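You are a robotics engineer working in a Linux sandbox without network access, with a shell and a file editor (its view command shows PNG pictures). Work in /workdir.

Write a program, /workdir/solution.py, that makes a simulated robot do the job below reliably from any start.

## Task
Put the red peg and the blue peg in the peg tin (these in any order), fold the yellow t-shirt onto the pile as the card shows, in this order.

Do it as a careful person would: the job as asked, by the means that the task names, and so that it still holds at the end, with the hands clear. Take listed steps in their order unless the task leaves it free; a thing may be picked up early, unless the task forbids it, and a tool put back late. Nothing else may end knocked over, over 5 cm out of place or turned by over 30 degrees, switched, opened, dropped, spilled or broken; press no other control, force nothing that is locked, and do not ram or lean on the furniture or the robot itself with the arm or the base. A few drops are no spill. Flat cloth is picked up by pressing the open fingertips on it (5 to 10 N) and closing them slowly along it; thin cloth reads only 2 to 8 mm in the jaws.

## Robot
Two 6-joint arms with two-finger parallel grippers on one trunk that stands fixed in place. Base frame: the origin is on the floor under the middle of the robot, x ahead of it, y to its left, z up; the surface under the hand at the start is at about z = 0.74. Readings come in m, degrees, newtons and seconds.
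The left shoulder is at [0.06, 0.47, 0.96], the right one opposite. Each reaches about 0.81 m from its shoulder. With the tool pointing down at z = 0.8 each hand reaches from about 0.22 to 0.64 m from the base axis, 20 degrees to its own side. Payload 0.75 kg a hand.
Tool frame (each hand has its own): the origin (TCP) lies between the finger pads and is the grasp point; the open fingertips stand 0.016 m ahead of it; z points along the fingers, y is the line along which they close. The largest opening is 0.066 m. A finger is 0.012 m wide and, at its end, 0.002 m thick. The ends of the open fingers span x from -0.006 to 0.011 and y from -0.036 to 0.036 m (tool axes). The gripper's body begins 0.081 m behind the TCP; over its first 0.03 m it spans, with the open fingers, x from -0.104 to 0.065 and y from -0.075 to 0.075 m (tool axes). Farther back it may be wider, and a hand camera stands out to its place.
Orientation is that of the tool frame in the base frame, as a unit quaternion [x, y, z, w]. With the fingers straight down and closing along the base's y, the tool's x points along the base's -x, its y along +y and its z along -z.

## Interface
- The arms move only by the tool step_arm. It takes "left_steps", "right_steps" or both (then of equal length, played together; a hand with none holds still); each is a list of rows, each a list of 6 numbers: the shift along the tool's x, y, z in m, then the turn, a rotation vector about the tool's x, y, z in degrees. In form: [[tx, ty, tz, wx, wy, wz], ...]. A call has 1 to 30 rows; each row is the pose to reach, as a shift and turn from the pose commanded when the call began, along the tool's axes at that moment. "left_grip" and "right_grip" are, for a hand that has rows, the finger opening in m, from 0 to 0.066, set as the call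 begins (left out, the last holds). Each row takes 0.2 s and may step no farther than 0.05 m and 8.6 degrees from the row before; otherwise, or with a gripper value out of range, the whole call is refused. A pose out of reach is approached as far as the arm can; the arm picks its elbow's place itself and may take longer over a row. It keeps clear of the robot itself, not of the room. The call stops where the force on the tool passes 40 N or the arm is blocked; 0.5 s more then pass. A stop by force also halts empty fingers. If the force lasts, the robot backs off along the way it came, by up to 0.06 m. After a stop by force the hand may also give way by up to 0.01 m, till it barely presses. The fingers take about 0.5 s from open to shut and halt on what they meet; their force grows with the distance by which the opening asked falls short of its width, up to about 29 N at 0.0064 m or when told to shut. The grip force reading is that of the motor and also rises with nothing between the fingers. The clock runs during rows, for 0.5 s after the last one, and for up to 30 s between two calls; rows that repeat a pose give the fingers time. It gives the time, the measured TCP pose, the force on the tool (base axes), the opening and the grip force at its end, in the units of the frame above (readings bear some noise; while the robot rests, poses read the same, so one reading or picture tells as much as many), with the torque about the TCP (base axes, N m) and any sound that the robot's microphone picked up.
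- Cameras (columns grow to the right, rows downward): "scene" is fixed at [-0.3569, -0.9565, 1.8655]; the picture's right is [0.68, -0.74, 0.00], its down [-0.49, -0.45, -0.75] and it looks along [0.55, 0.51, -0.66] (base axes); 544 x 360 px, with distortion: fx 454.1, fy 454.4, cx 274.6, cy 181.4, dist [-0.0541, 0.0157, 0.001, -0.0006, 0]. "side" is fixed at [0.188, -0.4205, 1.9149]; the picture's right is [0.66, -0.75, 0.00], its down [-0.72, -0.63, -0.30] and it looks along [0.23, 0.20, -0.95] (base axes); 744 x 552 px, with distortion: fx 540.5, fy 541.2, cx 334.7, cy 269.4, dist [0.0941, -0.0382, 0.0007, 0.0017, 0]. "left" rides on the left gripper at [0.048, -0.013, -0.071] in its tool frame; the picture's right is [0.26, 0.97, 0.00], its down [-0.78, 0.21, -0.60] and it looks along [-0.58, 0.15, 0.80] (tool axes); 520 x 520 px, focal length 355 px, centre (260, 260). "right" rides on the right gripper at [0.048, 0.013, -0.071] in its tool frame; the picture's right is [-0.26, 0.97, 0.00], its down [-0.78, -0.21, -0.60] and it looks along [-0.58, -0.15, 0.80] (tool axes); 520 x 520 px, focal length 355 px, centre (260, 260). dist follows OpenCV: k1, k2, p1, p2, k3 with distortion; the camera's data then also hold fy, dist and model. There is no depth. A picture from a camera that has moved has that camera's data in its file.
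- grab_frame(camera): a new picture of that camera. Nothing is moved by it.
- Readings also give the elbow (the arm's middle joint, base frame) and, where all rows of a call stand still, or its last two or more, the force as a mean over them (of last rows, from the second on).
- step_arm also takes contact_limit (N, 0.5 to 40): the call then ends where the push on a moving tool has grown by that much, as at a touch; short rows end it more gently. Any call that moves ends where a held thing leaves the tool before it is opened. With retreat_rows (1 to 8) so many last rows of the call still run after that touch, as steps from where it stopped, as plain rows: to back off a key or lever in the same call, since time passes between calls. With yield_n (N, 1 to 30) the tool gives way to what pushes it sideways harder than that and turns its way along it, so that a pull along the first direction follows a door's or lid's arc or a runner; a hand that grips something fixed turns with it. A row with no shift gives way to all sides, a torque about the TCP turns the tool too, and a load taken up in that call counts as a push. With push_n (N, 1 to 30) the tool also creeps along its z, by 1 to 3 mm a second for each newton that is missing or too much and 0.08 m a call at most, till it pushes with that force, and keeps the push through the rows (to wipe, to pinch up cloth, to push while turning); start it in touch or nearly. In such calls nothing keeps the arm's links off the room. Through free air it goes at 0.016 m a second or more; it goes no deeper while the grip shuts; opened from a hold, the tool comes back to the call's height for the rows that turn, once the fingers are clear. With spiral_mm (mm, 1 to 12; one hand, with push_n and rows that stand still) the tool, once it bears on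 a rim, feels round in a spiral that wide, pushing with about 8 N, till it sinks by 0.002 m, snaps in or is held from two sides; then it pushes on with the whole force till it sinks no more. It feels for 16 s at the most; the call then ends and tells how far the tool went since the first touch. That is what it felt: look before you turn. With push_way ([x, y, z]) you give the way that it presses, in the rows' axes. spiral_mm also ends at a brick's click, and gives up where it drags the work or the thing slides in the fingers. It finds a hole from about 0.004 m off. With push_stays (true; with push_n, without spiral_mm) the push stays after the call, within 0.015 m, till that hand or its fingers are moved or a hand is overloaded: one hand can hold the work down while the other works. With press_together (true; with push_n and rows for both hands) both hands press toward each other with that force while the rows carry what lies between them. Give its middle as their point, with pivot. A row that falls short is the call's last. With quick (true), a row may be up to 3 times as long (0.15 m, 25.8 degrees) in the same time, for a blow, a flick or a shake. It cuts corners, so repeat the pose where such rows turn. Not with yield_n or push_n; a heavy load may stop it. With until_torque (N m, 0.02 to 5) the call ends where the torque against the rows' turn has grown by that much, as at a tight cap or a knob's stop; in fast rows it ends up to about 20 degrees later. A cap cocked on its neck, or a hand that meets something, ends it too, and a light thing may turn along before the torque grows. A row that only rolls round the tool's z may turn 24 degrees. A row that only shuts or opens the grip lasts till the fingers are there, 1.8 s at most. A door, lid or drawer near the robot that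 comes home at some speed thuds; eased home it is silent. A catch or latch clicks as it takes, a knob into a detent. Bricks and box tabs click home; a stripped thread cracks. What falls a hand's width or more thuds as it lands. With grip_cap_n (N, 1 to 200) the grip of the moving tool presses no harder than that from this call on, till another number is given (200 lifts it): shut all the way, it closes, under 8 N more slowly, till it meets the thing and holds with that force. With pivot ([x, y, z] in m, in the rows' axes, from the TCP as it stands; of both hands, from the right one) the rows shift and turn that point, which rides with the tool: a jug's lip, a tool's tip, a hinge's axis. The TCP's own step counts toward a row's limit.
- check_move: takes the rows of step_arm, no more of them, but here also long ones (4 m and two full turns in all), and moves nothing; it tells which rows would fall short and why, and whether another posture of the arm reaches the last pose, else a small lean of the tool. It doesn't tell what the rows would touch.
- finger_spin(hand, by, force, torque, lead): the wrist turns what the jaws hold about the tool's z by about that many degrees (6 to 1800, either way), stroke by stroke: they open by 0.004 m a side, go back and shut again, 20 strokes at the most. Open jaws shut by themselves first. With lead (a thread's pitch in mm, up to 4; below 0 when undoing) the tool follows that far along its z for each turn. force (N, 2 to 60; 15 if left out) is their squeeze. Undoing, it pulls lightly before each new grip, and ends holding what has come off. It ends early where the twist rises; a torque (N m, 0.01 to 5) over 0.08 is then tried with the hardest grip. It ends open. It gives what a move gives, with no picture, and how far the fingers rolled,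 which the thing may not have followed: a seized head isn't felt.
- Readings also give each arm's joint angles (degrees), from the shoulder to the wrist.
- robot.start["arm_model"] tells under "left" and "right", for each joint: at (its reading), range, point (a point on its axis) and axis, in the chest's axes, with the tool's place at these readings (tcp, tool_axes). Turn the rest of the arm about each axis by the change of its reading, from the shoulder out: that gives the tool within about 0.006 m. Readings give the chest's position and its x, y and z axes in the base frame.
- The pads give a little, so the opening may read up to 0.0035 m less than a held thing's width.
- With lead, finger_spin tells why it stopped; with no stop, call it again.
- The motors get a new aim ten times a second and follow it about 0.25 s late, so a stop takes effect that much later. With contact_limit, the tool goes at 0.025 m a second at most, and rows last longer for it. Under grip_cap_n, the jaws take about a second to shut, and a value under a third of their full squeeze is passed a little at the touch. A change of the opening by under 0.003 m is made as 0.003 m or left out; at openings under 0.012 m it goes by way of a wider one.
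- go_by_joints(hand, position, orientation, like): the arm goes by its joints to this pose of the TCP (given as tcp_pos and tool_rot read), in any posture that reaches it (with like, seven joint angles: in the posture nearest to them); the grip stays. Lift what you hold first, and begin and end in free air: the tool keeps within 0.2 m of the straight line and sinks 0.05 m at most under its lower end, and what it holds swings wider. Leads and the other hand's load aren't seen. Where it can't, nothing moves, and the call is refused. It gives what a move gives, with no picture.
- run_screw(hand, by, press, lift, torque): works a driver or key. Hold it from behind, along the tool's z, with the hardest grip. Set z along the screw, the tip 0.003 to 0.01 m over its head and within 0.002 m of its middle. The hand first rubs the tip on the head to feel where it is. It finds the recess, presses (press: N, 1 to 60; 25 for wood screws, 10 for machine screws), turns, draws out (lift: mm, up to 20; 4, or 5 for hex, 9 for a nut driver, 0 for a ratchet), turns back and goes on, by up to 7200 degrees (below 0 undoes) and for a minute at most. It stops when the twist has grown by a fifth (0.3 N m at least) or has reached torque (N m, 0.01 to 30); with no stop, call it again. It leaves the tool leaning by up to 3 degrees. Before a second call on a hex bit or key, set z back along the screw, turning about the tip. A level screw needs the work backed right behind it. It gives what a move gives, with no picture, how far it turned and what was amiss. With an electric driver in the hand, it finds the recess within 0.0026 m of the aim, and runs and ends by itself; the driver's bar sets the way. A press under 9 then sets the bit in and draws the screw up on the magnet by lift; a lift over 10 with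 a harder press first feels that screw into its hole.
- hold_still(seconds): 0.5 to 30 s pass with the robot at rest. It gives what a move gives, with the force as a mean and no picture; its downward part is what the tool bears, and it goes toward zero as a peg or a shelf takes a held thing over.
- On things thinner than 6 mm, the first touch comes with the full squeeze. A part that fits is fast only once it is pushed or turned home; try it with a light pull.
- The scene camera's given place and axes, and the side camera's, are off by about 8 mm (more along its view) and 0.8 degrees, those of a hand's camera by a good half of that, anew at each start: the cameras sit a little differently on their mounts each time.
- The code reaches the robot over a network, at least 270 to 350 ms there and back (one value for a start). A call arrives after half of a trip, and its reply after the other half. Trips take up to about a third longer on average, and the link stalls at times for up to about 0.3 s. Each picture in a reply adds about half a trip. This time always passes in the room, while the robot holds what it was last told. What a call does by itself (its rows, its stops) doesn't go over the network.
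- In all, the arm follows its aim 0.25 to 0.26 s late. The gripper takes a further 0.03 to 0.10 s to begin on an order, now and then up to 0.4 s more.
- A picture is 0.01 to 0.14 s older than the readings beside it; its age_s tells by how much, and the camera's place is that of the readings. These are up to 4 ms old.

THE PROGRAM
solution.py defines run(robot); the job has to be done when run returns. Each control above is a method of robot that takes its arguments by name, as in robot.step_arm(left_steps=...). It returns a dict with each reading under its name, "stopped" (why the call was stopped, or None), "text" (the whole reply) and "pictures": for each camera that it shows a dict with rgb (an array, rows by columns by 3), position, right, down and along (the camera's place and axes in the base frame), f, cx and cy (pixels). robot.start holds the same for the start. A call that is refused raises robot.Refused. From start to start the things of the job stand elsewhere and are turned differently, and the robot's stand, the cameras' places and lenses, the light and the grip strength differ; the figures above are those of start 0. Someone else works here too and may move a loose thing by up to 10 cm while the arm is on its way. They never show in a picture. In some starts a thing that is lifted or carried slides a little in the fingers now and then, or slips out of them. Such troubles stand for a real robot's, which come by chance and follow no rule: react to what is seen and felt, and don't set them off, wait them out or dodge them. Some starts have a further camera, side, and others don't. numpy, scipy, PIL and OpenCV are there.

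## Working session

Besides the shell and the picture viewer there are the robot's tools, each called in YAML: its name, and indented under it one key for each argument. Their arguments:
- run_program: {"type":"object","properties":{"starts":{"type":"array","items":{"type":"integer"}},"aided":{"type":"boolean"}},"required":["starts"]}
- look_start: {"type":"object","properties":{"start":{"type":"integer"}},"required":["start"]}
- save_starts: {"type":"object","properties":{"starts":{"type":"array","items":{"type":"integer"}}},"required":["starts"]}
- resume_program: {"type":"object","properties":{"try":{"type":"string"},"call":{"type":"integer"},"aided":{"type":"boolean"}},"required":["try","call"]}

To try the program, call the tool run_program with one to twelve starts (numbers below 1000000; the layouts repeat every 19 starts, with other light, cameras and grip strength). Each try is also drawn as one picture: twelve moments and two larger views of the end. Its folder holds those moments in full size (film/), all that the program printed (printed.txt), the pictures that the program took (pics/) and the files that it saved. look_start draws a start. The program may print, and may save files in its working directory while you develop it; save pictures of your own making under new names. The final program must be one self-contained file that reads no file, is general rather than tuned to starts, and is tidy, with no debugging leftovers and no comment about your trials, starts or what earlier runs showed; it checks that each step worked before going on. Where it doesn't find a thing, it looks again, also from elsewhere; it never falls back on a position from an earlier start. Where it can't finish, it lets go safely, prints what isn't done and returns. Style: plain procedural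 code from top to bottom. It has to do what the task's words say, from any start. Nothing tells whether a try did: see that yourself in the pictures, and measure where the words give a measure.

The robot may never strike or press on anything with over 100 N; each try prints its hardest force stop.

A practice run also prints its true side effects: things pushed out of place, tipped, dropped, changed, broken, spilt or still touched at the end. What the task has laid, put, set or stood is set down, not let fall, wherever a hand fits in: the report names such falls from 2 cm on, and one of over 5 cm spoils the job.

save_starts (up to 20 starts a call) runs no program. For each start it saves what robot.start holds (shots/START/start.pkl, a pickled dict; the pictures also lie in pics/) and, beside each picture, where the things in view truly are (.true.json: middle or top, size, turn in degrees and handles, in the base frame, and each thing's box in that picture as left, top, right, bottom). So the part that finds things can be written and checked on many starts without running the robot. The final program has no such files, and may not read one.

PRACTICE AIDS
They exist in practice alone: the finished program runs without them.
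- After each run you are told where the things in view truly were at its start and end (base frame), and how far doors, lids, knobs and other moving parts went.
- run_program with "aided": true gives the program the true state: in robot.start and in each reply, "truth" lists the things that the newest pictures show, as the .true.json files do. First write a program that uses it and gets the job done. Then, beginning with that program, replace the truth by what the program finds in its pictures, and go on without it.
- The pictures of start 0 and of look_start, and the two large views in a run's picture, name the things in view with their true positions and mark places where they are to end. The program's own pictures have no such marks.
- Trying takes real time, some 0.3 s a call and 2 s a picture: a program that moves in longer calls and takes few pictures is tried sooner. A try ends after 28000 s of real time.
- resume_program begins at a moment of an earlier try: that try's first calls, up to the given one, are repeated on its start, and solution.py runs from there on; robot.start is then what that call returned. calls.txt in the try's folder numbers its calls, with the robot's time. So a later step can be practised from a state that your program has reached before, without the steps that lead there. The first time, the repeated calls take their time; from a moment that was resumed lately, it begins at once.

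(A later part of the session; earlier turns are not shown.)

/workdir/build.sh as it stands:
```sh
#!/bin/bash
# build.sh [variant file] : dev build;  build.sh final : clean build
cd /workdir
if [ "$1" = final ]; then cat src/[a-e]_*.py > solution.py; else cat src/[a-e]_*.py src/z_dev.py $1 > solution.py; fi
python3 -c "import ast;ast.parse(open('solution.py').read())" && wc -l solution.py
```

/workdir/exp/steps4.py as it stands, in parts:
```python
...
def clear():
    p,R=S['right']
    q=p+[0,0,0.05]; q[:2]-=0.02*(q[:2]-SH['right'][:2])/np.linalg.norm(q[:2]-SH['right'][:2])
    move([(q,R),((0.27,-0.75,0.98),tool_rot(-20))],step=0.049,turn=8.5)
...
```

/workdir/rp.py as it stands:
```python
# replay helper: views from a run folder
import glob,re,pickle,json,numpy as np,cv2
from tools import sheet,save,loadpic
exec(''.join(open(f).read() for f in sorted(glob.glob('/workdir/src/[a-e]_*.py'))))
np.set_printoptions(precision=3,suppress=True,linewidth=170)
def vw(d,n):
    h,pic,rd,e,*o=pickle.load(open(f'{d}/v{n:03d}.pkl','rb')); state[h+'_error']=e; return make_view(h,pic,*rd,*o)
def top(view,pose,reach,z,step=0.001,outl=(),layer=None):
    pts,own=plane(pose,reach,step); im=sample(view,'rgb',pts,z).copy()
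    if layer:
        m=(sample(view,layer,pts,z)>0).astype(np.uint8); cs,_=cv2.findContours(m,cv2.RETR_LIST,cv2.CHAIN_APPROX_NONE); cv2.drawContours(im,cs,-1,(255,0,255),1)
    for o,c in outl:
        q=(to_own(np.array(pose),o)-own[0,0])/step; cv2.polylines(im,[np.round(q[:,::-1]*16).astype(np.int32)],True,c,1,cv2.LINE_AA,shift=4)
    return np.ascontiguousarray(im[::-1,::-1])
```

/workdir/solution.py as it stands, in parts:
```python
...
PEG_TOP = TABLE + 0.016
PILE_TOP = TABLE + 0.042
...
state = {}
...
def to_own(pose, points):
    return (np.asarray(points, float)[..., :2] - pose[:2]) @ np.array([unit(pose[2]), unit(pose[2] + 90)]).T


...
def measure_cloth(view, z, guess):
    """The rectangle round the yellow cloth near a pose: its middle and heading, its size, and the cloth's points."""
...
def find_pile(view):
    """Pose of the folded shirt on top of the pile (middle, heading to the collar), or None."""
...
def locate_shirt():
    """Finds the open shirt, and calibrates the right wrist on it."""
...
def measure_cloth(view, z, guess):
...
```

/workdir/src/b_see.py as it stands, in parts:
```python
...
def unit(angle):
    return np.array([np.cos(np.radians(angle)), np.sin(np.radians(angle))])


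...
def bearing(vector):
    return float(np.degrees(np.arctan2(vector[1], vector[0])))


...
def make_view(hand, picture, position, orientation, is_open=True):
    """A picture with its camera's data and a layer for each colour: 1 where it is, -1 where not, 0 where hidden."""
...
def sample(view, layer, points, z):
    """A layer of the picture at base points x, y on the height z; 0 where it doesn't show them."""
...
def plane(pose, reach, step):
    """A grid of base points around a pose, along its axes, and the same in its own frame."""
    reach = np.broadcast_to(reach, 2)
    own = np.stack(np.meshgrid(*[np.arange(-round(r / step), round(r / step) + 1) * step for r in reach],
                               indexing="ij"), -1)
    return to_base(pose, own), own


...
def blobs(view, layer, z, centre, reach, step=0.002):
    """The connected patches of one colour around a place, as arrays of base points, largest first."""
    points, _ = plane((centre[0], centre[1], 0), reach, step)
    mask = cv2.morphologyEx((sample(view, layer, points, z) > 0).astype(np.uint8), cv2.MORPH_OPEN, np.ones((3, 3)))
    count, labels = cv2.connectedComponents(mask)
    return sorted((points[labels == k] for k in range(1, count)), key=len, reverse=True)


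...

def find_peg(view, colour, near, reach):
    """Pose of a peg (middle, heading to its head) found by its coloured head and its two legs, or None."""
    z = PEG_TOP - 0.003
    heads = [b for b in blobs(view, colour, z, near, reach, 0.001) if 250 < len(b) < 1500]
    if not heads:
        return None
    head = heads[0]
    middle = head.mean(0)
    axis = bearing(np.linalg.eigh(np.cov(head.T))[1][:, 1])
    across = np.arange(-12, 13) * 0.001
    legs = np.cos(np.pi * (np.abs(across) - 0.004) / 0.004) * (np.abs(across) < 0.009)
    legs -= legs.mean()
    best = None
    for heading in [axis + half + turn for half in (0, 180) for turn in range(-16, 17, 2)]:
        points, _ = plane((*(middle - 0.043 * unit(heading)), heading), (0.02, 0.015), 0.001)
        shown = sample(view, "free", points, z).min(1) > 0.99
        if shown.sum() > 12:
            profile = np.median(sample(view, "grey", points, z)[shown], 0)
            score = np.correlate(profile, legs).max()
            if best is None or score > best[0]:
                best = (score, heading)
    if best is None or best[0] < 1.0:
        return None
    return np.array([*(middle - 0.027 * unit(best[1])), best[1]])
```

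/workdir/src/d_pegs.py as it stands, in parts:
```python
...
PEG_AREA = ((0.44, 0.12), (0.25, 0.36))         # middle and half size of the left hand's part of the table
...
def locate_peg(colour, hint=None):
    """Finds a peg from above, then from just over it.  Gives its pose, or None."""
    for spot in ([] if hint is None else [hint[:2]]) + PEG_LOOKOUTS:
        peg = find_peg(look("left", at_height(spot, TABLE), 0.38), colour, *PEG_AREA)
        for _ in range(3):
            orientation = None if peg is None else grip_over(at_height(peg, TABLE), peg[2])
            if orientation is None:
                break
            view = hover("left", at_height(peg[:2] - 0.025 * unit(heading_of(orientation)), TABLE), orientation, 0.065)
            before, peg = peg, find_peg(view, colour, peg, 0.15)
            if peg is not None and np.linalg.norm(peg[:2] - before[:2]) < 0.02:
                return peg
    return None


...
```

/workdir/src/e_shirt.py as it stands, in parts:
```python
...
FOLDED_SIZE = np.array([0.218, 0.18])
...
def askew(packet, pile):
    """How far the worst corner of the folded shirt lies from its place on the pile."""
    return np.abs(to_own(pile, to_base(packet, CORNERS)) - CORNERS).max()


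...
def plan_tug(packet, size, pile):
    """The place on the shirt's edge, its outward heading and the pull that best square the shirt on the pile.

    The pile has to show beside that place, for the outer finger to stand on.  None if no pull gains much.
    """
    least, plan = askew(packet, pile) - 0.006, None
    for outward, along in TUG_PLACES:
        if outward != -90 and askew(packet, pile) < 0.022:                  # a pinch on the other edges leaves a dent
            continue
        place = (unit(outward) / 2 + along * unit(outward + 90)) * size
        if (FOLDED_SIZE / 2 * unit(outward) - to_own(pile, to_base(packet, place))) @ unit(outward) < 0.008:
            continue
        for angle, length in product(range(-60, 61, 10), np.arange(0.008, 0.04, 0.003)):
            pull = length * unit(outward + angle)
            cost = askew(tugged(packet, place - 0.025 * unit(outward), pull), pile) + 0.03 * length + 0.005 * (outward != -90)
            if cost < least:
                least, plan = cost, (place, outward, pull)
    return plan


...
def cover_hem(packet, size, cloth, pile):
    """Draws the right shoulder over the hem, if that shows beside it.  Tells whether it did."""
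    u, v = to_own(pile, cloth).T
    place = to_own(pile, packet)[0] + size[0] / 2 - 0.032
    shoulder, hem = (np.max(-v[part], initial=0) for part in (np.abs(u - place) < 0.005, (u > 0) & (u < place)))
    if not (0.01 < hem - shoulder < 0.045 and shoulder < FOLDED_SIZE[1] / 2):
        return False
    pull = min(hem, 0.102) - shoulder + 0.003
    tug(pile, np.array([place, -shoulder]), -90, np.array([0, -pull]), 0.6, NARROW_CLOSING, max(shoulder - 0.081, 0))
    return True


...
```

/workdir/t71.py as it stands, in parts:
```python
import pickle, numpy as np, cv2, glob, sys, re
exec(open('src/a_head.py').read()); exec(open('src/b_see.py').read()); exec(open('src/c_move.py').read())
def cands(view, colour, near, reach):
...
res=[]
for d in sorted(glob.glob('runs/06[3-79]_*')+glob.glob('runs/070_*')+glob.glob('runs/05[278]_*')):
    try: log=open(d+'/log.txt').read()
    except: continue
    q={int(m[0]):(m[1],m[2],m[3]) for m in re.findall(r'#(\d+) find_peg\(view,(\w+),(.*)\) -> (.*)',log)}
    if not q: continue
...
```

```bash
cd /workdir; python3 - <<'E'
s=open('src/b_see.py').read()
i=s.index('def find_peg(')
s=s[:i]+'''def find_peg(view, colour, near, reach, best=1.0):
    """Pose of a peg (middle, heading to its head) found by its coloured head and its two legs, or None.

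    The legs have to stand out by more than `best`.
    """
    z = PEG_TOP - 0.003
    across = np.arange(-12, 13) * 0.001
    legs = np.cos(np.pi * (np.abs(across) - 0.004) / 0.004) * (np.abs(across) < 0.009)
    legs -= legs.mean()
    peg = None
    for head in (b for b in blobs(view, colour, z, near, reach, 0.001) if 250 < len(b) < 1500):
        middle = head.mean(0)
        axis = bearing(np.linalg.eigh(np.cov(head.T))[1][:, 1])
        for heading in [axis + half + turn for half in (0, 180) for turn in range(-16, 17, 2)]:
            points, _ = plane((*(middle - 0.043 * unit(heading)), heading), (0.02, 0.015), 0.001)
            shown = sample(view, "free", points, z).min(1) > 0.99
            if shown.sum() > 12:
                score = np.correlate(np.median(sample(view, "grey", points, z)[shown], 0), legs).max()
                if score > best:
                    best, peg = score, np.array([*(middle - 0.027 * unit(heading)), heading])
    return peg
'''
s=s.replace('reach, best=1.0):','reach, contrast):').replace('more than `best`','more than `contrast`').replace('''                if score > best:
                    best, peg = score,''','''                if score > contrast:
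                    contrast, peg = score,''')
open('src/b_see.py','w').write(s)
s=open('src/d_pegs.py').read()
s=s.replace('colour, *PEG_AREA)','colour, *PEG_AREA, 1.0)').replace('find_peg(view, colour, peg, 0.15)','find_peg(view, colour, peg, 0.15, 1.5)')
open('src/d_pegs.py','w').write(s)
s=open('src/e_shirt.py').read()
s=s.replace('''    if not (0.01 < hem - shoulder < 0.045 and shoulder < FOLDED_SIZE[1] / 2):
''','''    least = 0.01 if shoulder < 0.083 else 0.017                             # near the pile's edge there is little room
    if not (least < hem - shoulder < 0.045 and shoulder < FOLDED_SIZE[1] / 2):
''').replace('askew(packet, pile) < 0.022: ','askew(packet, pile) < 0.024: ')
open('src/e_shirt.py','w').write(s)
E
./build.sh final; cp solution.py var/final2.py; python3 -m pyflakes solution.py; grep -n "find_peg" solution.py; cat last.py
cat > t72.py <<'E'
import pickle, numpy as np, cv2, glob, sys, re
exec(open('solution.py').read())
for d in sorted(glob.glob('runs/070_*')+glob.glob('runs/066_*')):
    log=open(d+'/log.txt').read()
    q={int(m[0]):(m[1],m[2],m[3]) for m in re.findall(r'#(\d+) find_peg\(view,(\w+),(.*)\) -> (.*)',log)}
    state.clear()
    for f in sorted(glob.glob(d+'/v*.pkl')):
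        n=int(f[-7:-4])
        if n>max(q): break
        hand,pic,rd,err,op=pickle.load(open(f,'rb'))
        if hand!='left': continue
        state[hand+'_error']=err
        v=make_view(hand,pic,*rd,op)
        if n in q:
            col,a,r=q[n]
            if a.startswith('('): args=(0.44,0.12),(0.25,0.36),1.0
            else: args=np.array(a[1:a.index(']')].split(),float),0.15,1.5
            p=find_peg(v,col,*args)
            o=None if r=='None' else np.array(r[1:-1].split(),float)
            if (p is None)!=(o is None) or (p is not None and np.abs((p-o)*[1000,1000,1]).max()>2.1): print(d,n,r,p)
E
python3 t72.py
```

```text
1167 solution.py
324:def find_peg(view, colour, near, reach, contrast):
576:        peg = find_peg(look("left", at_height(spot, TABLE), 0.38), colour, *PEG_AREA, 1.0)
582:            before, peg = peg, find_peg(view, colour, peg, 0.15, 1.5)
# last.py RUN : the last right-hand picture of each try, turned upright
import sys,glob,cv2,numpy as np
ims=[]
for d in sorted(glob.glob(f'runs/{sys.argv[1]}*')):
    im=cv2.imread(sorted(glob.glob(d+'/pics/*right.png'))[-1])[::-1,::-1]
    im=cv2.resize(im[120:500,90:430],None,fx=0.95,fy=0.95,interpolation=cv2.INTER_AREA).copy()
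    cv2.putText(im,d[-4:]+' '+open(d+'/printed.txt').read()[:8].strip(),(3,16),0,0.55,(0,255,0),2); ims.append(im)
while len(ims)%6: ims.append(ims[0]*0)
cv2.imwrite('v/a.png',np.vstack([np.hstack(ims[i:i+6]) for i in range(0,len(ims),6)]))
runs/066_start1428 22 [  0.315  -0.    280.764] [ 3.16509338e-01 -4.00390023e-05  2.78191275e+02]
runs/066_start1430 22 [   0.277    0.149 -149.129] [   0.27605258    0.15026129 -146.99392561]
runs/066_start1433 46 [  0.304   0.012 354.24 ] [3.04255106e-01 1.06858278e-02 3.56578450e+02]
runs/066_start1435 20 [  0.366   0.334 253.19 ] [  0.3652276    0.33375051 255.36858732]
runs/066_start1439 46 [  0.348   0.004 323.804] [3.47568341e-01 3.37624085e-03 3.26289000e+02]
runs/066_start1442 24 [  0.33    0.058 281.569] [3.30754375e-01 5.87202083e-02 2.79200866e+02]
runs/066_start1443 24 [   0.494    0.217 -183.794] [  0.49423032   0.21729368 177.44106202]
runs/066_start1443 26 [  0.517   0.224 179.873] [  0.51673348   0.22237719 177.11755505]
runs/066_start1443 50 [ 0.443  0.086 39.52 ] [ 0.44421397  0.08514281 42.11622259]
runs/070_start1463 22 [   0.325    0.208 -153.712] [   0.32575884    0.20654341 -155.93716711]
runs/070_start1465 42 [ 0.241  0.159 82.973] [0.4599112  0.28338308 6.55496883]
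runs/070_start1465 48 None [0.45814363 0.28413236 5.58803853]
runs/070_start1465 54 None [0.45501859 0.28335119 2.72251938]
runs/070_start1465 58 None [0.45572675 0.28185892 5.81345441]
runs/070_start1465 62 None [0.45513851 0.28254293 4.43221954]
runs/070_start1465 66 None [0.45692937 0.2851896  3.40454061]
runs/070_start1465 72 None [0.45516716 0.28261133 4.43417351]
runs/070_start1465 78 None [0.45519993 0.28253789 4.39450423]
runs/070_start1465 82 None [0.45490169 0.28257866 4.3345744 ]
runs/070_start1465 86 None [0.45468878 0.28199274 5.86131419]
runs/070_start1465 92 None [0.45492705 0.28221128 4.6907866 ]
runs/070_start1465 98 None [0.45513154 0.2819254  5.3081461 ]
runs/070_start1465 104 None [0.45508177 0.28198189 5.29090063]
runs/070_start1467 46 [  0.275   0.252 165.216] [  0.27508264   0.25393398 168.36591298]
runs/070_start1470 44 [   0.304    0.076 -157.26 ] [ 3.03785453e-01  7.68985176e-02 -1.54933450e+02]
runs/070_start1480 24 [  0.332   0.06  278.856] [3.30649426e-01 6.02634175e-02 2.81011066e+02]
python3.13: No module named pyflakes
```

run_program:
  starts: [1501,1502,1503,1504,1505,1506,1507,1508,1509,1510,1511,1512]

```text
start 1501: the program ran to its end; ended at 358 s after 217 calls; force stops 0; side effects: none; picture: runs/071_start1501/film.png
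truly, at the start (base frame, m): red peg middle [0.324, 0.203, 0.748], turned -159.0 degrees; wash tin top [0.395, 0.07, 0.744], turned -90.0 degrees; blue peg middle [0.28, 0.014, 0.748], turned 105.0 degrees; yellow t-shirt middle [0.431, -0.28, 0.742], its own corners (two of the hem, then the upper outer ends) [[0.209, -0.458, 0.742], [0.191, -0.126, 0.742], [0.533, -0.022, 0.743], [0.559, -0.526, 0.743]], the middle of its top edge [0.634, -0.269, 0.742], 100% lying open; peg tin middle [0.395, 0.07, 0.757], turned -90.0 degrees; folding card middle [0.756, -0.591, 0.873], turned -93.0 degrees; folded blue t-shirt middle [0.344, -0.709, 0.771], turned -105.0 degrees
truly, at the end (base frame, m): red peg middle [0.412, 0.066, 0.752], turned -92.0 degrees; wash tin top [0.39, 0.071, 0.744], turned -90.0 degrees; blue peg middle [0.377, 0.078, 0.752], turned 89.0 degrees; yellow t-shirt middle [0.334, -0.7, 0.796], its own corners (two of the hem, then the upper outer ends) [[0.427, -0.661, 0.787], [0.397, -0.712, 0.795], [0.404, -0.666, 0.791], [0.376, -0.766, 0.798]], the middle of its top edge [0.443, -0.717, 0.783], 26% lying open; folded blue t-shirt middle [0.344, -0.709, 0.771], turned -105.0 degrees; folded green t-shirt middle [0.354, -0.709, 0.75], turned -108.0 degrees
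Done.

start 1502: the program ran to its end; ended at 335 s after 213 calls; force stops 0; side effects: none; picture: runs/071_start1502/film.png
truly, at the start (base frame, m): red peg middle [0.322, 0.293, 0.748], turned -81.0 degrees; wash tin top [0.445, 0.22, 0.744], turned -90.0 degrees; blue peg middle [0.41, 0.106, 0.748], turned 21.0 degrees; yellow t-shirt middle [0.481, -0.13, 0.742], its own corners (two of the hem, then the upper outer ends) [[0.259, -0.308, 0.742], [0.241, 0.024, 0.742], [0.583, 0.128, 0.743], [0.609, -0.376, 0.743]], the middle of its top edge [0.684, -0.119, 0.742], 100% lying open; peg tin middle [0.445, 0.22, 0.757], turned -90.0 degrees
truly, at the end (base frame, m): red peg middle [0.423, 0.221, 0.752], turned -90.0 degrees; wash tin top [0.446, 0.22, 0.744], turned -90.0 degrees; blue peg middle [0.457, 0.219, 0.752], turned 90.0 degrees; yellow t-shirt middle [0.369, -0.525, 0.796], its own corners (two of the hem, then the upper outer ends) [[0.428, -0.556, 0.79], [0.436, -0.535, 0.794], [0.413, -0.492, 0.79], [0.424, -0.566, 0.801]], the middle of its top edge [0.496, -0.514, 0.783], 28% lying open; folded blue t-shirt middle [0.393, -0.515, 0.771], turned -94.0 degrees; folded green t-shirt middle [0.402, -0.515, 0.75], turned -97.0 degrees; peg tin middle [0.446, 0.22, 0.757], turned -90.0 degrees
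Done.

start 1503: the program ran to its end; ended at 334 s after 205 calls; force stops 0; side effects: none; picture: runs/071_start1503/film.png
truly, at the start (base frame, m): red peg middle [0.291, 0.068, 0.748], turned -33.0 degrees; wash tin top [0.445, 0.12, 0.744], turned -90.0 degrees; blue peg middle [0.454, 0.281, 0.748], turned 5.0 degrees; yellow t-shirt middle [0.481, -0.23, 0.742], its own corners (two of the hem, then the upper outer ends) [[0.259, -0.408, 0.742], [0.241, -0.076, 0.742], [0.583, 0.028, 0.743], [0.609, -0.476, 0.743]], the middle of its top edge [0.684, -0.219, 0.742], 100% lying open; peg tin middle [0.445, 0.12, 0.757], turned -90.0 degrees
truly, at the end (base frame, m): red peg middle [0.42, 0.124, 0.752], turned -90.0 degrees; wash tin top [0.444, 0.121, 0.744], turned -90.0 degrees; blue peg middle [0.452, 0.118, 0.752], turned 90.0 degrees; yellow t-shirt middle [0.371, -0.629, 0.795], its own corners (two of the hem, then the upper outer ends) [[0.471, -0.563, 0.788], [0.442, -0.659, 0.788], [0.426, -0.581, 0.789], [0.408, -0.689, 0.797]], the middle of its top edge [0.493, -0.626, 0.783], 29% lying open; folded blue t-shirt middle [0.379, -0.637, 0.771], turned -93.0 degrees; folded green t-shirt middle [0.389, -0.637, 0.75], turned -96.0 degrees
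Done.

start 1504: the program ran to its end; ended at 321 s after 196 calls; force stops 0; side effects: none; picture: runs/071_start1504/film.png
truly, at the start (base frame, m): red peg middle [0.315, -0.003, 0.748], turned -79.0 degrees; wash tin top [0.495, 0.07, 0.744], turned -90.0 degrees; blue peg middle [0.382, 0.029, 0.748], turned -129.0 degrees; yellow t-shirt middle [0.531, -0.28, 0.742], its own corners (two of the hem, then the upper outer ends) [[0.309, -0.458, 0.742], [0.291, -0.126, 0.742], [0.633, -0.022, 0.743], [0.659, -0.526, 0.743]], the middle of its top edge [0.734, -0.269, 0.742], 100% lying open; peg tin middle [0.495, 0.07, 0.757], turned -90.0 degrees; folded blue t-shirt middle [0.517, -0.669, 0.771], turned -63.0 degrees; folded green t-shirt middle [0.524, -0.664, 0.75], turned -66.0 degrees
truly, at the end (base frame, m): red peg middle [0.508, 0.073, 0.752], turned -88.0 degrees; wash tin top [0.486, 0.072, 0.744], turned -89.0 degrees; blue peg middle [0.478, 0.071, 0.752], turned -91.0 degrees; yellow t-shirt middle [0.51, -0.679, 0.795], its own corners (two of the hem, then the upper outer ends) [[0.579, -0.67, 0.79], [0.585, -0.646, 0.794], [0.55, -0.624, 0.793], [0.57, -0.687, 0.797]], the middle of its top edge [0.606, -0.601, 0.783], 28% lying open; folded blue t-shirt middle [0.517, -0.669, 0.771], turned -63.0 degrees; folded green t-shirt middle [0.524, -0.664, 0.75], turned -66.0 degrees
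Done.

start 1505: the program ran to its end; ended at 325 s after 206 calls; force stops 0; side effects: none; picture: runs/071_start1505/film.png
truly, at the start (base frame, m): red peg middle [0.369, 0.033, 0.748], turned -163.0 degrees; wash tin top [0.418, 0.176, 0.744], turned -157.0 degrees; blue peg middle [0.268, 0.247, 0.748], turned 170.0 degrees; yellow t-shirt middle [0.481, -0.23, 0.742], its own corners (two of the hem, then the upper outer ends) [[0.259, -0.408, 0.742], [0.241, -0.076, 0.742], [0.583, 0.028, 0.743], [0.609, -0.476, 0.743]], the middle of its top edge [0.684, -0.219, 0.742], 100% lying open; peg tin middle [0.418, 0.176, 0.757], turned -157.0 degrees
truly, at the end (base frame, m): red peg middle [0.406, 0.191, 0.752], turned -157.0 degrees; wash tin top [0.418, 0.176, 0.744], turned -157.0 degrees; blue peg middle [0.424, 0.166, 0.752], turned -156.0 degrees; yellow t-shirt middle [0.431, -0.642, 0.796], its own corners (two of the hem, then the upper outer ends) [[0.503, -0.66, 0.79], [0.503, -0.665, 0.794], [0.492, -0.61, 0.79], [0.475, -0.697, 0.8]], the middle of its top edge [0.55, -0.643, 0.783], 27% lying open; folded blue t-shirt middle [0.448, -0.641, 0.771], turned -98.0 degrees; folded green t-shirt middle [0.458, -0.644, 0.75], turned -101.0 degrees; peg tin middle [0.418, 0.176, 0.757], turned -157.0 degrees
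Done.

start 1506: the program ran to its end; ended at 340 s after 218 calls; force stops 2, the hardest at 46 N; side effects: none; picture: runs/071_start1506/film.png
truly, at the start (base frame, m): red peg middle [0.276, 0.146, 0.748], turned -151.0 degrees; wash tin top [0.395, 0.02, 0.744], turned -90.0 degrees; blue peg middle [0.255, -0.077, 0.748], turned 26.0 degrees; yellow t-shirt middle [0.431, -0.33, 0.742], its own corners (two of the hem, then the upper outer ends) [[0.209, -0.508, 0.742], [0.191, -0.176, 0.742], [0.533, -0.072, 0.743], [0.559, -0.576, 0.743]], the middle of its top edge [0.634, -0.319, 0.742], 100% lying open; peg tin middle [0.395, 0.02, 0.757], turned -90.0 degrees; folding card middle [0.789, -0.509, 0.873], turned -85.0 degrees
truly, at the end (base frame, m): red peg middle [0.413, 0.015, 0.752], turned -91.0 degrees; wash tin top [0.39, 0.021, 0.744], turned -90.0 degrees; blue peg middle [0.376, 0.019, 0.752], turned 88.0 degrees; yellow t-shirt middle [0.365, -0.752, 0.795], its own corners (two of the hem, then the upper outer ends) [[0.435, -0.725, 0.79], [0.444, -0.731, 0.793], [0.407, -0.683, 0.791], [0.427, -0.76, 0.795]], the middle of its top edge [0.471, -0.7, 0.783], 28% lying open; folded blue t-shirt middle [0.367, -0.737, 0.771], turned -72.0 degrees; folded green t-shirt middle [0.376, -0.726, 0.75], turned -75.0 degrees
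Done.

start 1507: the program ran to its end; ended at 340 s after 208 calls; force stops 0; side effects: none; picture: runs/071_start1507/film.png
truly, at the start (base frame, m): red peg middle [0.369, 0.117, 0.748], turned -80.0 degrees; wash tin top [0.455, 0.08, 0.744], turned 83.0 degrees; blue peg middle [0.317, 0.175, 0.748], turned -79.0 degrees; yellow t-shirt middle [0.531, -0.28, 0.742], its own corners (two of the hem, then the upper outer ends) [[0.309, -0.458, 0.742], [0.291, -0.126, 0.742], [0.633, -0.022, 0.743], [0.659, -0.526, 0.743]], the middle of its top edge [0.734, -0.269, 0.742], 100% lying open; peg tin middle [0.455, 0.08, 0.757], turned 83.0 degrees
truly, at the end (base frame, m): red peg middle [0.434, 0.085, 0.752], turned -93.0 degrees; wash tin top [0.455, 0.08, 0.744], turned 83.0 degrees; blue peg middle [0.467, 0.08, 0.752], turned -96.0 degrees; yellow t-shirt middle [0.541, -0.691, 0.794], its own corners (two of the hem, then the upper outer ends) [[0.617, -0.593, 0.787], [0.616, -0.703, 0.786], [0.591, -0.635, 0.787], [0.599, -0.741, 0.799]], the middle of its top edge [0.666, -0.689, 0.777], 29% lying open; folded blue t-shirt middle [0.545, -0.689, 0.771], turned -85.0 degrees; folded green t-shirt middle [0.557, -0.682, 0.75], turned -88.0 degrees
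Done.

start 1508: the program ran to its end; ended at 327 s after 204 calls; force stops 0; side effects: none; picture: runs/071_start1508/film.png
truly, at the start (base frame, m): red peg middle [0.352, 0.227, 0.748], turned -32.0 degrees; wash tin top [0.445, 0.12, 0.744], turned -90.0 degrees; blue peg middle [0.298, 0.072, 0.748], turned -154.0 degrees; yellow t-shirt middle [0.481, -0.229, 0.742], its own corners (two of the hem, then the upper outer ends) [[0.259, -0.408, 0.742], [0.241, -0.075, 0.742], [0.583, 0.029, 0.743], [0.609, -0.476, 0.743]], the middle of its top edge [0.684, -0.219, 0.742], 100% lying open; peg tin middle [0.445, 0.12, 0.757], turned -90.0 degrees
truly, at the end (base frame, m): red peg middle [0.421, 0.125, 0.752], turned -90.0 degrees; wash tin top [0.444, 0.12, 0.744], turned -90.0 degrees; blue peg middle [0.454, 0.118, 0.752], turned -89.0 degrees; yellow t-shirt middle [0.44, -0.647, 0.795], its own corners (two of the hem, then the upper outer ends) [[0.502, -0.559, 0.788], [0.509, -0.635, 0.792], [0.485, -0.589, 0.787], [0.501, -0.691, 0.799]], the middle of its top edge [0.558, -0.609, 0.778], 28% lying open; folded blue t-shirt middle [0.446, -0.647, 0.771], turned -75.0 degrees; folded green t-shirt middle [0.456, -0.634, 0.75], turned -78.0 degrees; peg tin middle [0.444, 0.12, 0.757], turned -90.0 degrees
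Done.

start 1509: the program ran to its end; ended at 344 s after 219 calls; force stops 0; side effects: none; picture: runs/071_start1509/film.png
truly, at the start (base frame, m): red peg middle [0.464, 0.157, 0.748], turned 82.0 degrees; wash tin top [0.352, 0.241, 0.744], turned -9.0 degrees; blue peg middle [0.302, 0.011, 0.748], turned -4.0 degrees; yellow t-shirt middle [0.481, -0.23, 0.742], its own corners (two of the hem, then the upper outer ends) [[0.259, -0.408, 0.742], [0.241, -0.076, 0.742], [0.583, 0.028, 0.743], [0.609, -0.476, 0.743]], the middle of its top edge [0.684, -0.219, 0.742], 100% lying open; peg tin middle [0.352, 0.241, 0.757], turned -9.0 degrees
truly, at the end (base frame, m): red peg middle [0.357, 0.253, 0.752], turned 171.0 degrees; wash tin top [0.352, 0.24, 0.744], turned -9.0 degrees; blue peg middle [0.352, 0.223, 0.752], turned -9.0 degrees; yellow t-shirt middle [0.385, -0.605, 0.795], its own corners (two of the hem, then the upper outer ends) [[0.43, -0.663, 0.79], [0.431, -0.657, 0.794], [0.449, -0.591, 0.789], [0.417, -0.666, 0.8]], the middle of its top edge [0.497, -0.655, 0.783], 30% lying open; folded blue t-shirt middle [0.397, -0.605, 0.771], turned -116.0 degrees; folded green t-shirt middle [0.406, -0.601, 0.75], turned -119.0 degrees; peg tin middle [0.352, 0.24, 0.757], turned -9.0 degrees
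Done.

start 1510: the program ran to its end; ended at 330 s after 207 calls; force stops 0; side effects: none; picture: runs/071_start1510/film.png
truly, at the start (base frame, m): red peg middle [0.388, 0.013, 0.748], turned 99.0 degrees; wash tin top [0.495, 0.02, 0.744], turned -90.0 degrees; blue peg middle [0.402, 0.18, 0.748], turned -90.0 degrees; yellow t-shirt middle [0.531, -0.33, 0.742], its own corners (two of the hem, then the upper outer ends) [[0.309, -0.508, 0.742], [0.291, -0.176, 0.742], [0.633, -0.072, 0.743], [0.659, -0.576, 0.743]], the middle of its top edge [0.734, -0.319, 0.742], 100% lying open; peg tin middle [0.495, 0.02, 0.757], turned -90.0 degrees
truly, at the end (base frame, m): red peg middle [0.51, 0.022, 0.752], turned 91.0 degrees; wash tin top [0.487, 0.021, 0.744], turned -88.0 degrees; blue peg middle [0.478, 0.024, 0.752], turned -89.0 degrees; yellow t-shirt middle [0.523, -0.751, 0.794], its own corners (two of the hem, then the upper outer ends) [[0.606, -0.662, 0.787], [0.599, -0.771, 0.785], [0.571, -0.694, 0.787], [0.574, -0.812, 0.799]], the middle of its top edge [0.649, -0.754, 0.775], 29% lying open
Done.

start 1511: the program ran to its end; ended at 341 s after 201 calls; force stops 0; side effects: none; picture: runs/071_start1511/film.png
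truly, at the start (base frame, m): red peg middle [0.363, 0.332, 0.748], turned -107.0 degrees; wash tin top [0.445, 0.17, 0.744], turned -90.0 degrees; blue peg middle [0.348, 0.129, 0.748], turned -96.0 degrees; yellow t-shirt middle [0.481, -0.18, 0.742], its own corners (two of the hem, then the upper outer ends) [[0.259, -0.358, 0.742], [0.241, -0.026, 0.742], [0.583, 0.078, 0.743], [0.609, -0.426, 0.743]], the middle of its top edge [0.684, -0.169, 0.742], 100% lying open; peg tin middle [0.445, 0.17, 0.757], turned -90.0 degrees
truly, at the end (base frame, m): red peg middle [0.456, 0.172, 0.752], turned -93.0 degrees; wash tin top [0.436, 0.171, 0.744], turned -90.0 degrees; blue peg middle [0.423, 0.173, 0.752], turned -90.0 degrees; yellow t-shirt middle [0.465, -0.606, 0.795], its own corners (two of the hem, then the upper outer ends) [[0.537, -0.553, 0.789], [0.533, -0.588, 0.791], [0.495, -0.546, 0.791], [0.531, -0.649, 0.798]], the middle of its top edge [0.577, -0.569, 0.783], 27% lying open; folded blue t-shirt middle [0.481, -0.613, 0.771], turned -77.0 degrees; folded green t-shirt middle [0.491, -0.6, 0.75], turned -79.0 degrees; peg tin middle [0.436, 0.171, 0.757], turned -90.0 degrees
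Done.

start 1512: the program ran to its end; ended at 336 s after 219 calls; force stops 1, the hardest at 42 N; side effects: none; picture: runs/071_start1512/film.png
truly, at the start (base frame, m): red peg middle [0.3, 0.028, 0.748], turned 65.0 degrees; wash tin top [0.445, 0.07, 0.744], turned -90.0 degrees; blue peg middle [0.343, 0.161, 0.748], turned 141.0 degrees; yellow t-shirt middle [0.481, -0.28, 0.742], its own corners (two of the hem, then the upper outer ends) [[0.259, -0.458, 0.742], [0.241, -0.126, 0.742], [0.583, -0.022, 0.743], [0.609, -0.526, 0.743]], the middle of its top edge [0.684, -0.269, 0.742], 100% lying open; peg tin middle [0.445, 0.07, 0.757], turned -90.0 degrees
truly, at the end (base frame, m): red peg middle [0.456, 0.071, 0.752], turned 91.0 degrees; wash tin top [0.438, 0.071, 0.744], turned -89.0 degrees; blue peg middle [0.423, 0.073, 0.752], turned 91.0 degrees; yellow t-shirt middle [0.405, -0.686, 0.794], its own corners (two of the hem, then the upper outer ends) [[0.448, -0.732, 0.789], [0.465, -0.726, 0.787], [0.473, -0.635, 0.783], [0.452, -0.751, 0.797]], the middle of its top edge [0.532, -0.708, 0.777], 29% lying open; folded blue t-shirt middle [0.415, -0.679, 0.771], turned -98.0 degrees; folded green t-shirt middle [0.424, -0.682, 0.75], turned -101.0 degrees
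Done.
```

```bash
cd /workdir; python3 last.py 071
```

```text
(no output)
```

View /workdir/v/a.png

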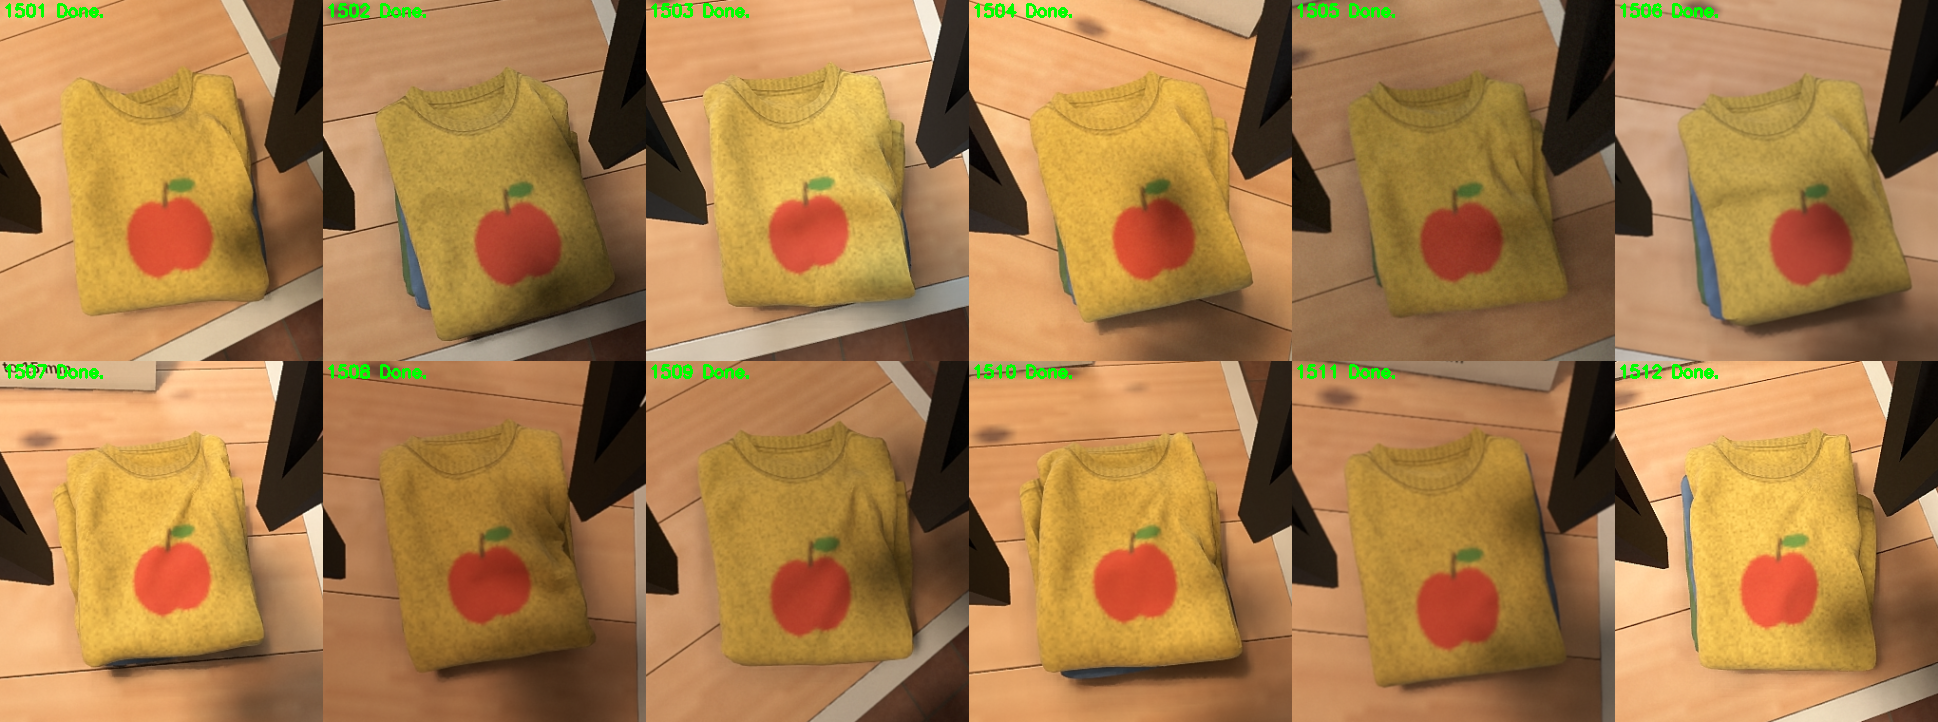

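```bash
cd /workdir; cat pr.py; ls runs/071_start1512/pics | tr '\n' ' '; cat $(ls runs/071_start1512/pics/*right.json | tail -1); tail -5 runs/071_start1512/calls.txt | cut -c1-300
```

```text
# pr.py RUN... : protrusions of the laid shirt (beyond its median edges, and beyond the pile)
import sys
from rp import *
out=[]
for a in sys.argv[1:]:
  for d in sorted(glob.glob(f'runs/{a}*')):
    T=open(d+'/log.txt').read(); L=T.split('\n'); l=[l for l in L if 'measure_cloth' in l and '0.7940' in l]
    if not l: continue
    l=l[-1]; n=int(re.search(r'#(\d+)',l).group(1)); p=np.array([float(x) for x in re.search(r'\[(.*?)\]',l).group(1).split()])
    state.clear()
    for f in sorted(glob.glob(d+'/v*.pkl')):
        if pickle.load(open(f,'rb'))[0]=='right' and int(f[-7:-4])<n and (int(f[-7:-4])<6 or int(f[-7:-4])>n-60): vw(d,int(f[-7:-4]))
    v=vw(d,n); r=measure_cloth(v,PILE_TOP+0.008,p)
    if r is None: continue
    best=None
    for h in np.arange(-10,10.1,1):
        q=to_own(np.array([*r[0][:2],p[2]+h]),r[2]); lo,hi=np.percentile(q,(4,96),axis=0)
        if best is None or np.prod(hi-lo)<best[0]: best=(np.prod(hi-lo),q,h)
    q=best[1]; res=[]
    for ax,s in ((1,1),(1,-1),(0,1),(0,-1)):
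        o=q[:,1-ax]; bins=np.round(o/0.004).astype(int); prof=np.array([(s*q[bins==b,ax]).max() for b in np.unique(bins) if (bins==b).sum()>20])
        res.append(prof.max()-np.median(prof))
    w=to_own(p,r[2]); ov=[w[:,1].max()-.0945,-w[:,1].min()-.0945,w[:,0].max()-.1145,-w[:,0].min()-.1145]
    print(d[5:],'stick L R far near',(np.array(res)*1000).round().astype(int),'over pile',(np.array(ov)*1000).round().astype(int),'yaw',best[2]); out.append([*res,*ov])
print((np.percentile(out,(50,90,100),axis=0)*1000).round())
000_left.json 000_left.png 000_right.json 000_right.png 000_scene.json 000_scene.png 000_side.json 000_side.png 003_right.json 003_right.png 006_right.json 006_right.png 008_right.json 008_right.png 011_right.json 011_right.png 015_left.json 015_left.png 017_left.json 017_left.png 019_left.json 019_left.png 022_left.json 022_left.png 025_left.json 025_left.png 027_left.json 027_left.png 029_left.json 029_left.png 041_left.json 041_left.png 052_left.json 052_left.png 054_left.json 054_left.png 057_left.json 057_left.png 068_left.json 068_left.png 079_left.json 079_left.png 083_right.json 083_right.png 085_right.json 085_right.png 088_right.json 088_right.png 090_right.json 090_right.png 093_right.json 093_right.png 095_right.json 095_right.png 097_right.json 097_right.png 111_right.json 111_right.png 124_right.json 124_right.png 127_right.json 127_right.png 138_right.json 138_right.png 151_right.json 151_right.png 161_right.json 161_right.png 164_right.json 164_right.png 182_right.json 182_right.png 188_right.json 188_right.png 199_right.json 199_right.png 210_right.json 210_right.png 213_right.json 213_right.png 215_right.json 215_right.png 241_right.json 241_right.png 243_right.json 243_right.png 255_right.json 255_right.png {"position": [0.3818, -0.6452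, 1.1332], "right": [0.1874, 0.9778, -0.0942], "down": [0.9563, -0.1597, 0.2449], "along": [0.2244, -0.1359, -0.965], "f": 354.9, "cx": 260.0, "cy": 260.0, "age_s": 0.03}215 329.8 s step_arm
216 331.1 s step_arm
217 333.1 s step_arm
218 333.4 s grab_frame
219 335.8 s step_arm
```

```bash
cd /workdir; cat > mf.py <<'E'
# mf.py RUN : measures the laid shirt of clean-build tries from their saved pictures
import sys,glob,json,cv2,numpy as np
exec(open('solution.py').read())
A=np.array([[-0.26,0.97,0],[-0.78,-0.21,-0.60],[-0.58,-0.15,0.80]]); U,_,V=np.linalg.svd(A); A=U@V
def load(f):
    j=json.load(open(f[:-3]+'json')); j['rgb']=cv2.imread(f)[...,::-1].copy()
    R=np.array([j['right'],j['down'],j['along']]).T@A
    return make_view('right',j,np.array(j['position'])-R@[0.048,0.013,-0.071],R)
ims=[];out=[]
for d in sorted(sum((glob.glob(f'runs/{a}*') for a in sys.argv[1:]),[])):
    state.clear(); fs=sorted(glob.glob(d+'/pics/*right.png')); it=iter(fs); load(next(it))
    look=hover=lambda *a,**k: load(next(it))
    locate_shirt(); locate_shirt()
    rest=[load(f) for f in it]
    pile=next(p for p in (find_pile(v) for v in rest[::-1] if v['position'][2]>1.0) if p is not None)
    v=rest[-1]; z=PILE_TOP+0.010; r=measure_cloth(v,z,pile); best=None
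    for h in np.arange(-10,10.1,1):
        q=to_own(np.array([*r[0][:2],pile[2]+h]),r[2]); lo,hi=np.percentile(q,(4,96),axis=0)
        if best is None or np.prod(hi-lo)<best[0]: best=(np.prod(hi-lo),q,h)
    q=best[1]; res=[]
    for ax,s in ((1,1),(1,-1),(0,1),(0,-1)):
        bins=np.round(q[:,1-ax]/0.004).astype(int); prof=np.array([(s*q[bins==b,ax]).max() for b in np.unique(bins) if (bins==b).sum()>20])
        res.append(prof.max()-np.median(prof))
    w=to_own(pile,r[2]); ov=[w[:,1].max()-.0945,-w[:,1].min()-.0945,w[:,0].max()-.1145,-w[:,0].min()-.1145]
    print(d[5:],'size',(np.ptp(q,axis=0)*1000).round().astype(int),'stick L R far near',(np.array(res)*1000).round().astype(int),'edges vs pile',(np.array(ov)*1000).round().astype(int),'yaw',best[2],'askew',round(1000*askew(r[0],pile)))
    pts,own=plane(pile,(0.16,0.14),0.001); im=sample(v,'rgb',pts,z).copy()
    cv2.rectangle(im,(140-94,160-114),(140+94,160+114),(0,0,255),1); im=im[::-1,::-1,::-1].copy(); cv2.putText(im,d[-4:],(3,16),0,0.55,(0,255,0),2); ims.append(im)
while len(ims)%6: ims.append(ims[0]*0)
cv2.imwrite('v/a.png',np.vstack([np.hstack(ims[i:i+6]) for i in range(0,len(ims),6)]))
E
python3 mf.py 071
```

```text
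071_start1501 size [235 183] stick L R far near [ 2  6 14  9] edges vs pile [ 1 -7  4  2] yaw 0.0 askew 10
071_start1502 size [244 194] stick L R far near [ 7 14 12  4] edges vs pile [ 5  8  6 13] yaw 8.0 askew 20
071_start1503 size [238 204] stick L R far near [ 8 16 12  4] edges vs pile [6 6 7 3] yaw -3.0 askew 11
071_start1504 size [228 201] stick L R far near [10 16  9  3] edges vs pile [ 6  7  4 -4] yaw 3.0 askew 8
071_start1505 size [241 190] stick L R far near [ 6 10 14 10] edges vs pile [ 2  0 -1  7] yaw 3.0 askew 7
071_start1506 size [230 194] stick L R far near [ 7 18 10  7] edges vs pile [-6 11  4 -7] yaw 6.0 askew 18
071_start1507 size [229 202] stick L R far near [15 11  9  4] edges vs pile [ 8  5  7 -7] yaw -1.0 askew 8
071_start1508 size [233 191] stick L R far near [ 4 16  7  7] edges vs pile [ 0  2  7 -4] yaw 2.0 askew 6
071_start1509 size [237 209] stick L R far near [14 10 13  6] edges vs pile [ 2 15  5  5] yaw -4.0 askew 7
071_start1510 size [235 204] stick L R far near [14 12 10  7] edges vs pile [ 7  8 13 -6] yaw -2.0 askew 13
071_start1511 size [241 188] stick L R far near [ 3  9 10 10] edges vs pile [ 10 -12   3   7] yaw 3.0 askew 11
071_start1512 size [251 200] stick L R far near [11 16 12  8] edges vs pile [-8 16 12 12] yaw -6.0 askew 16
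```

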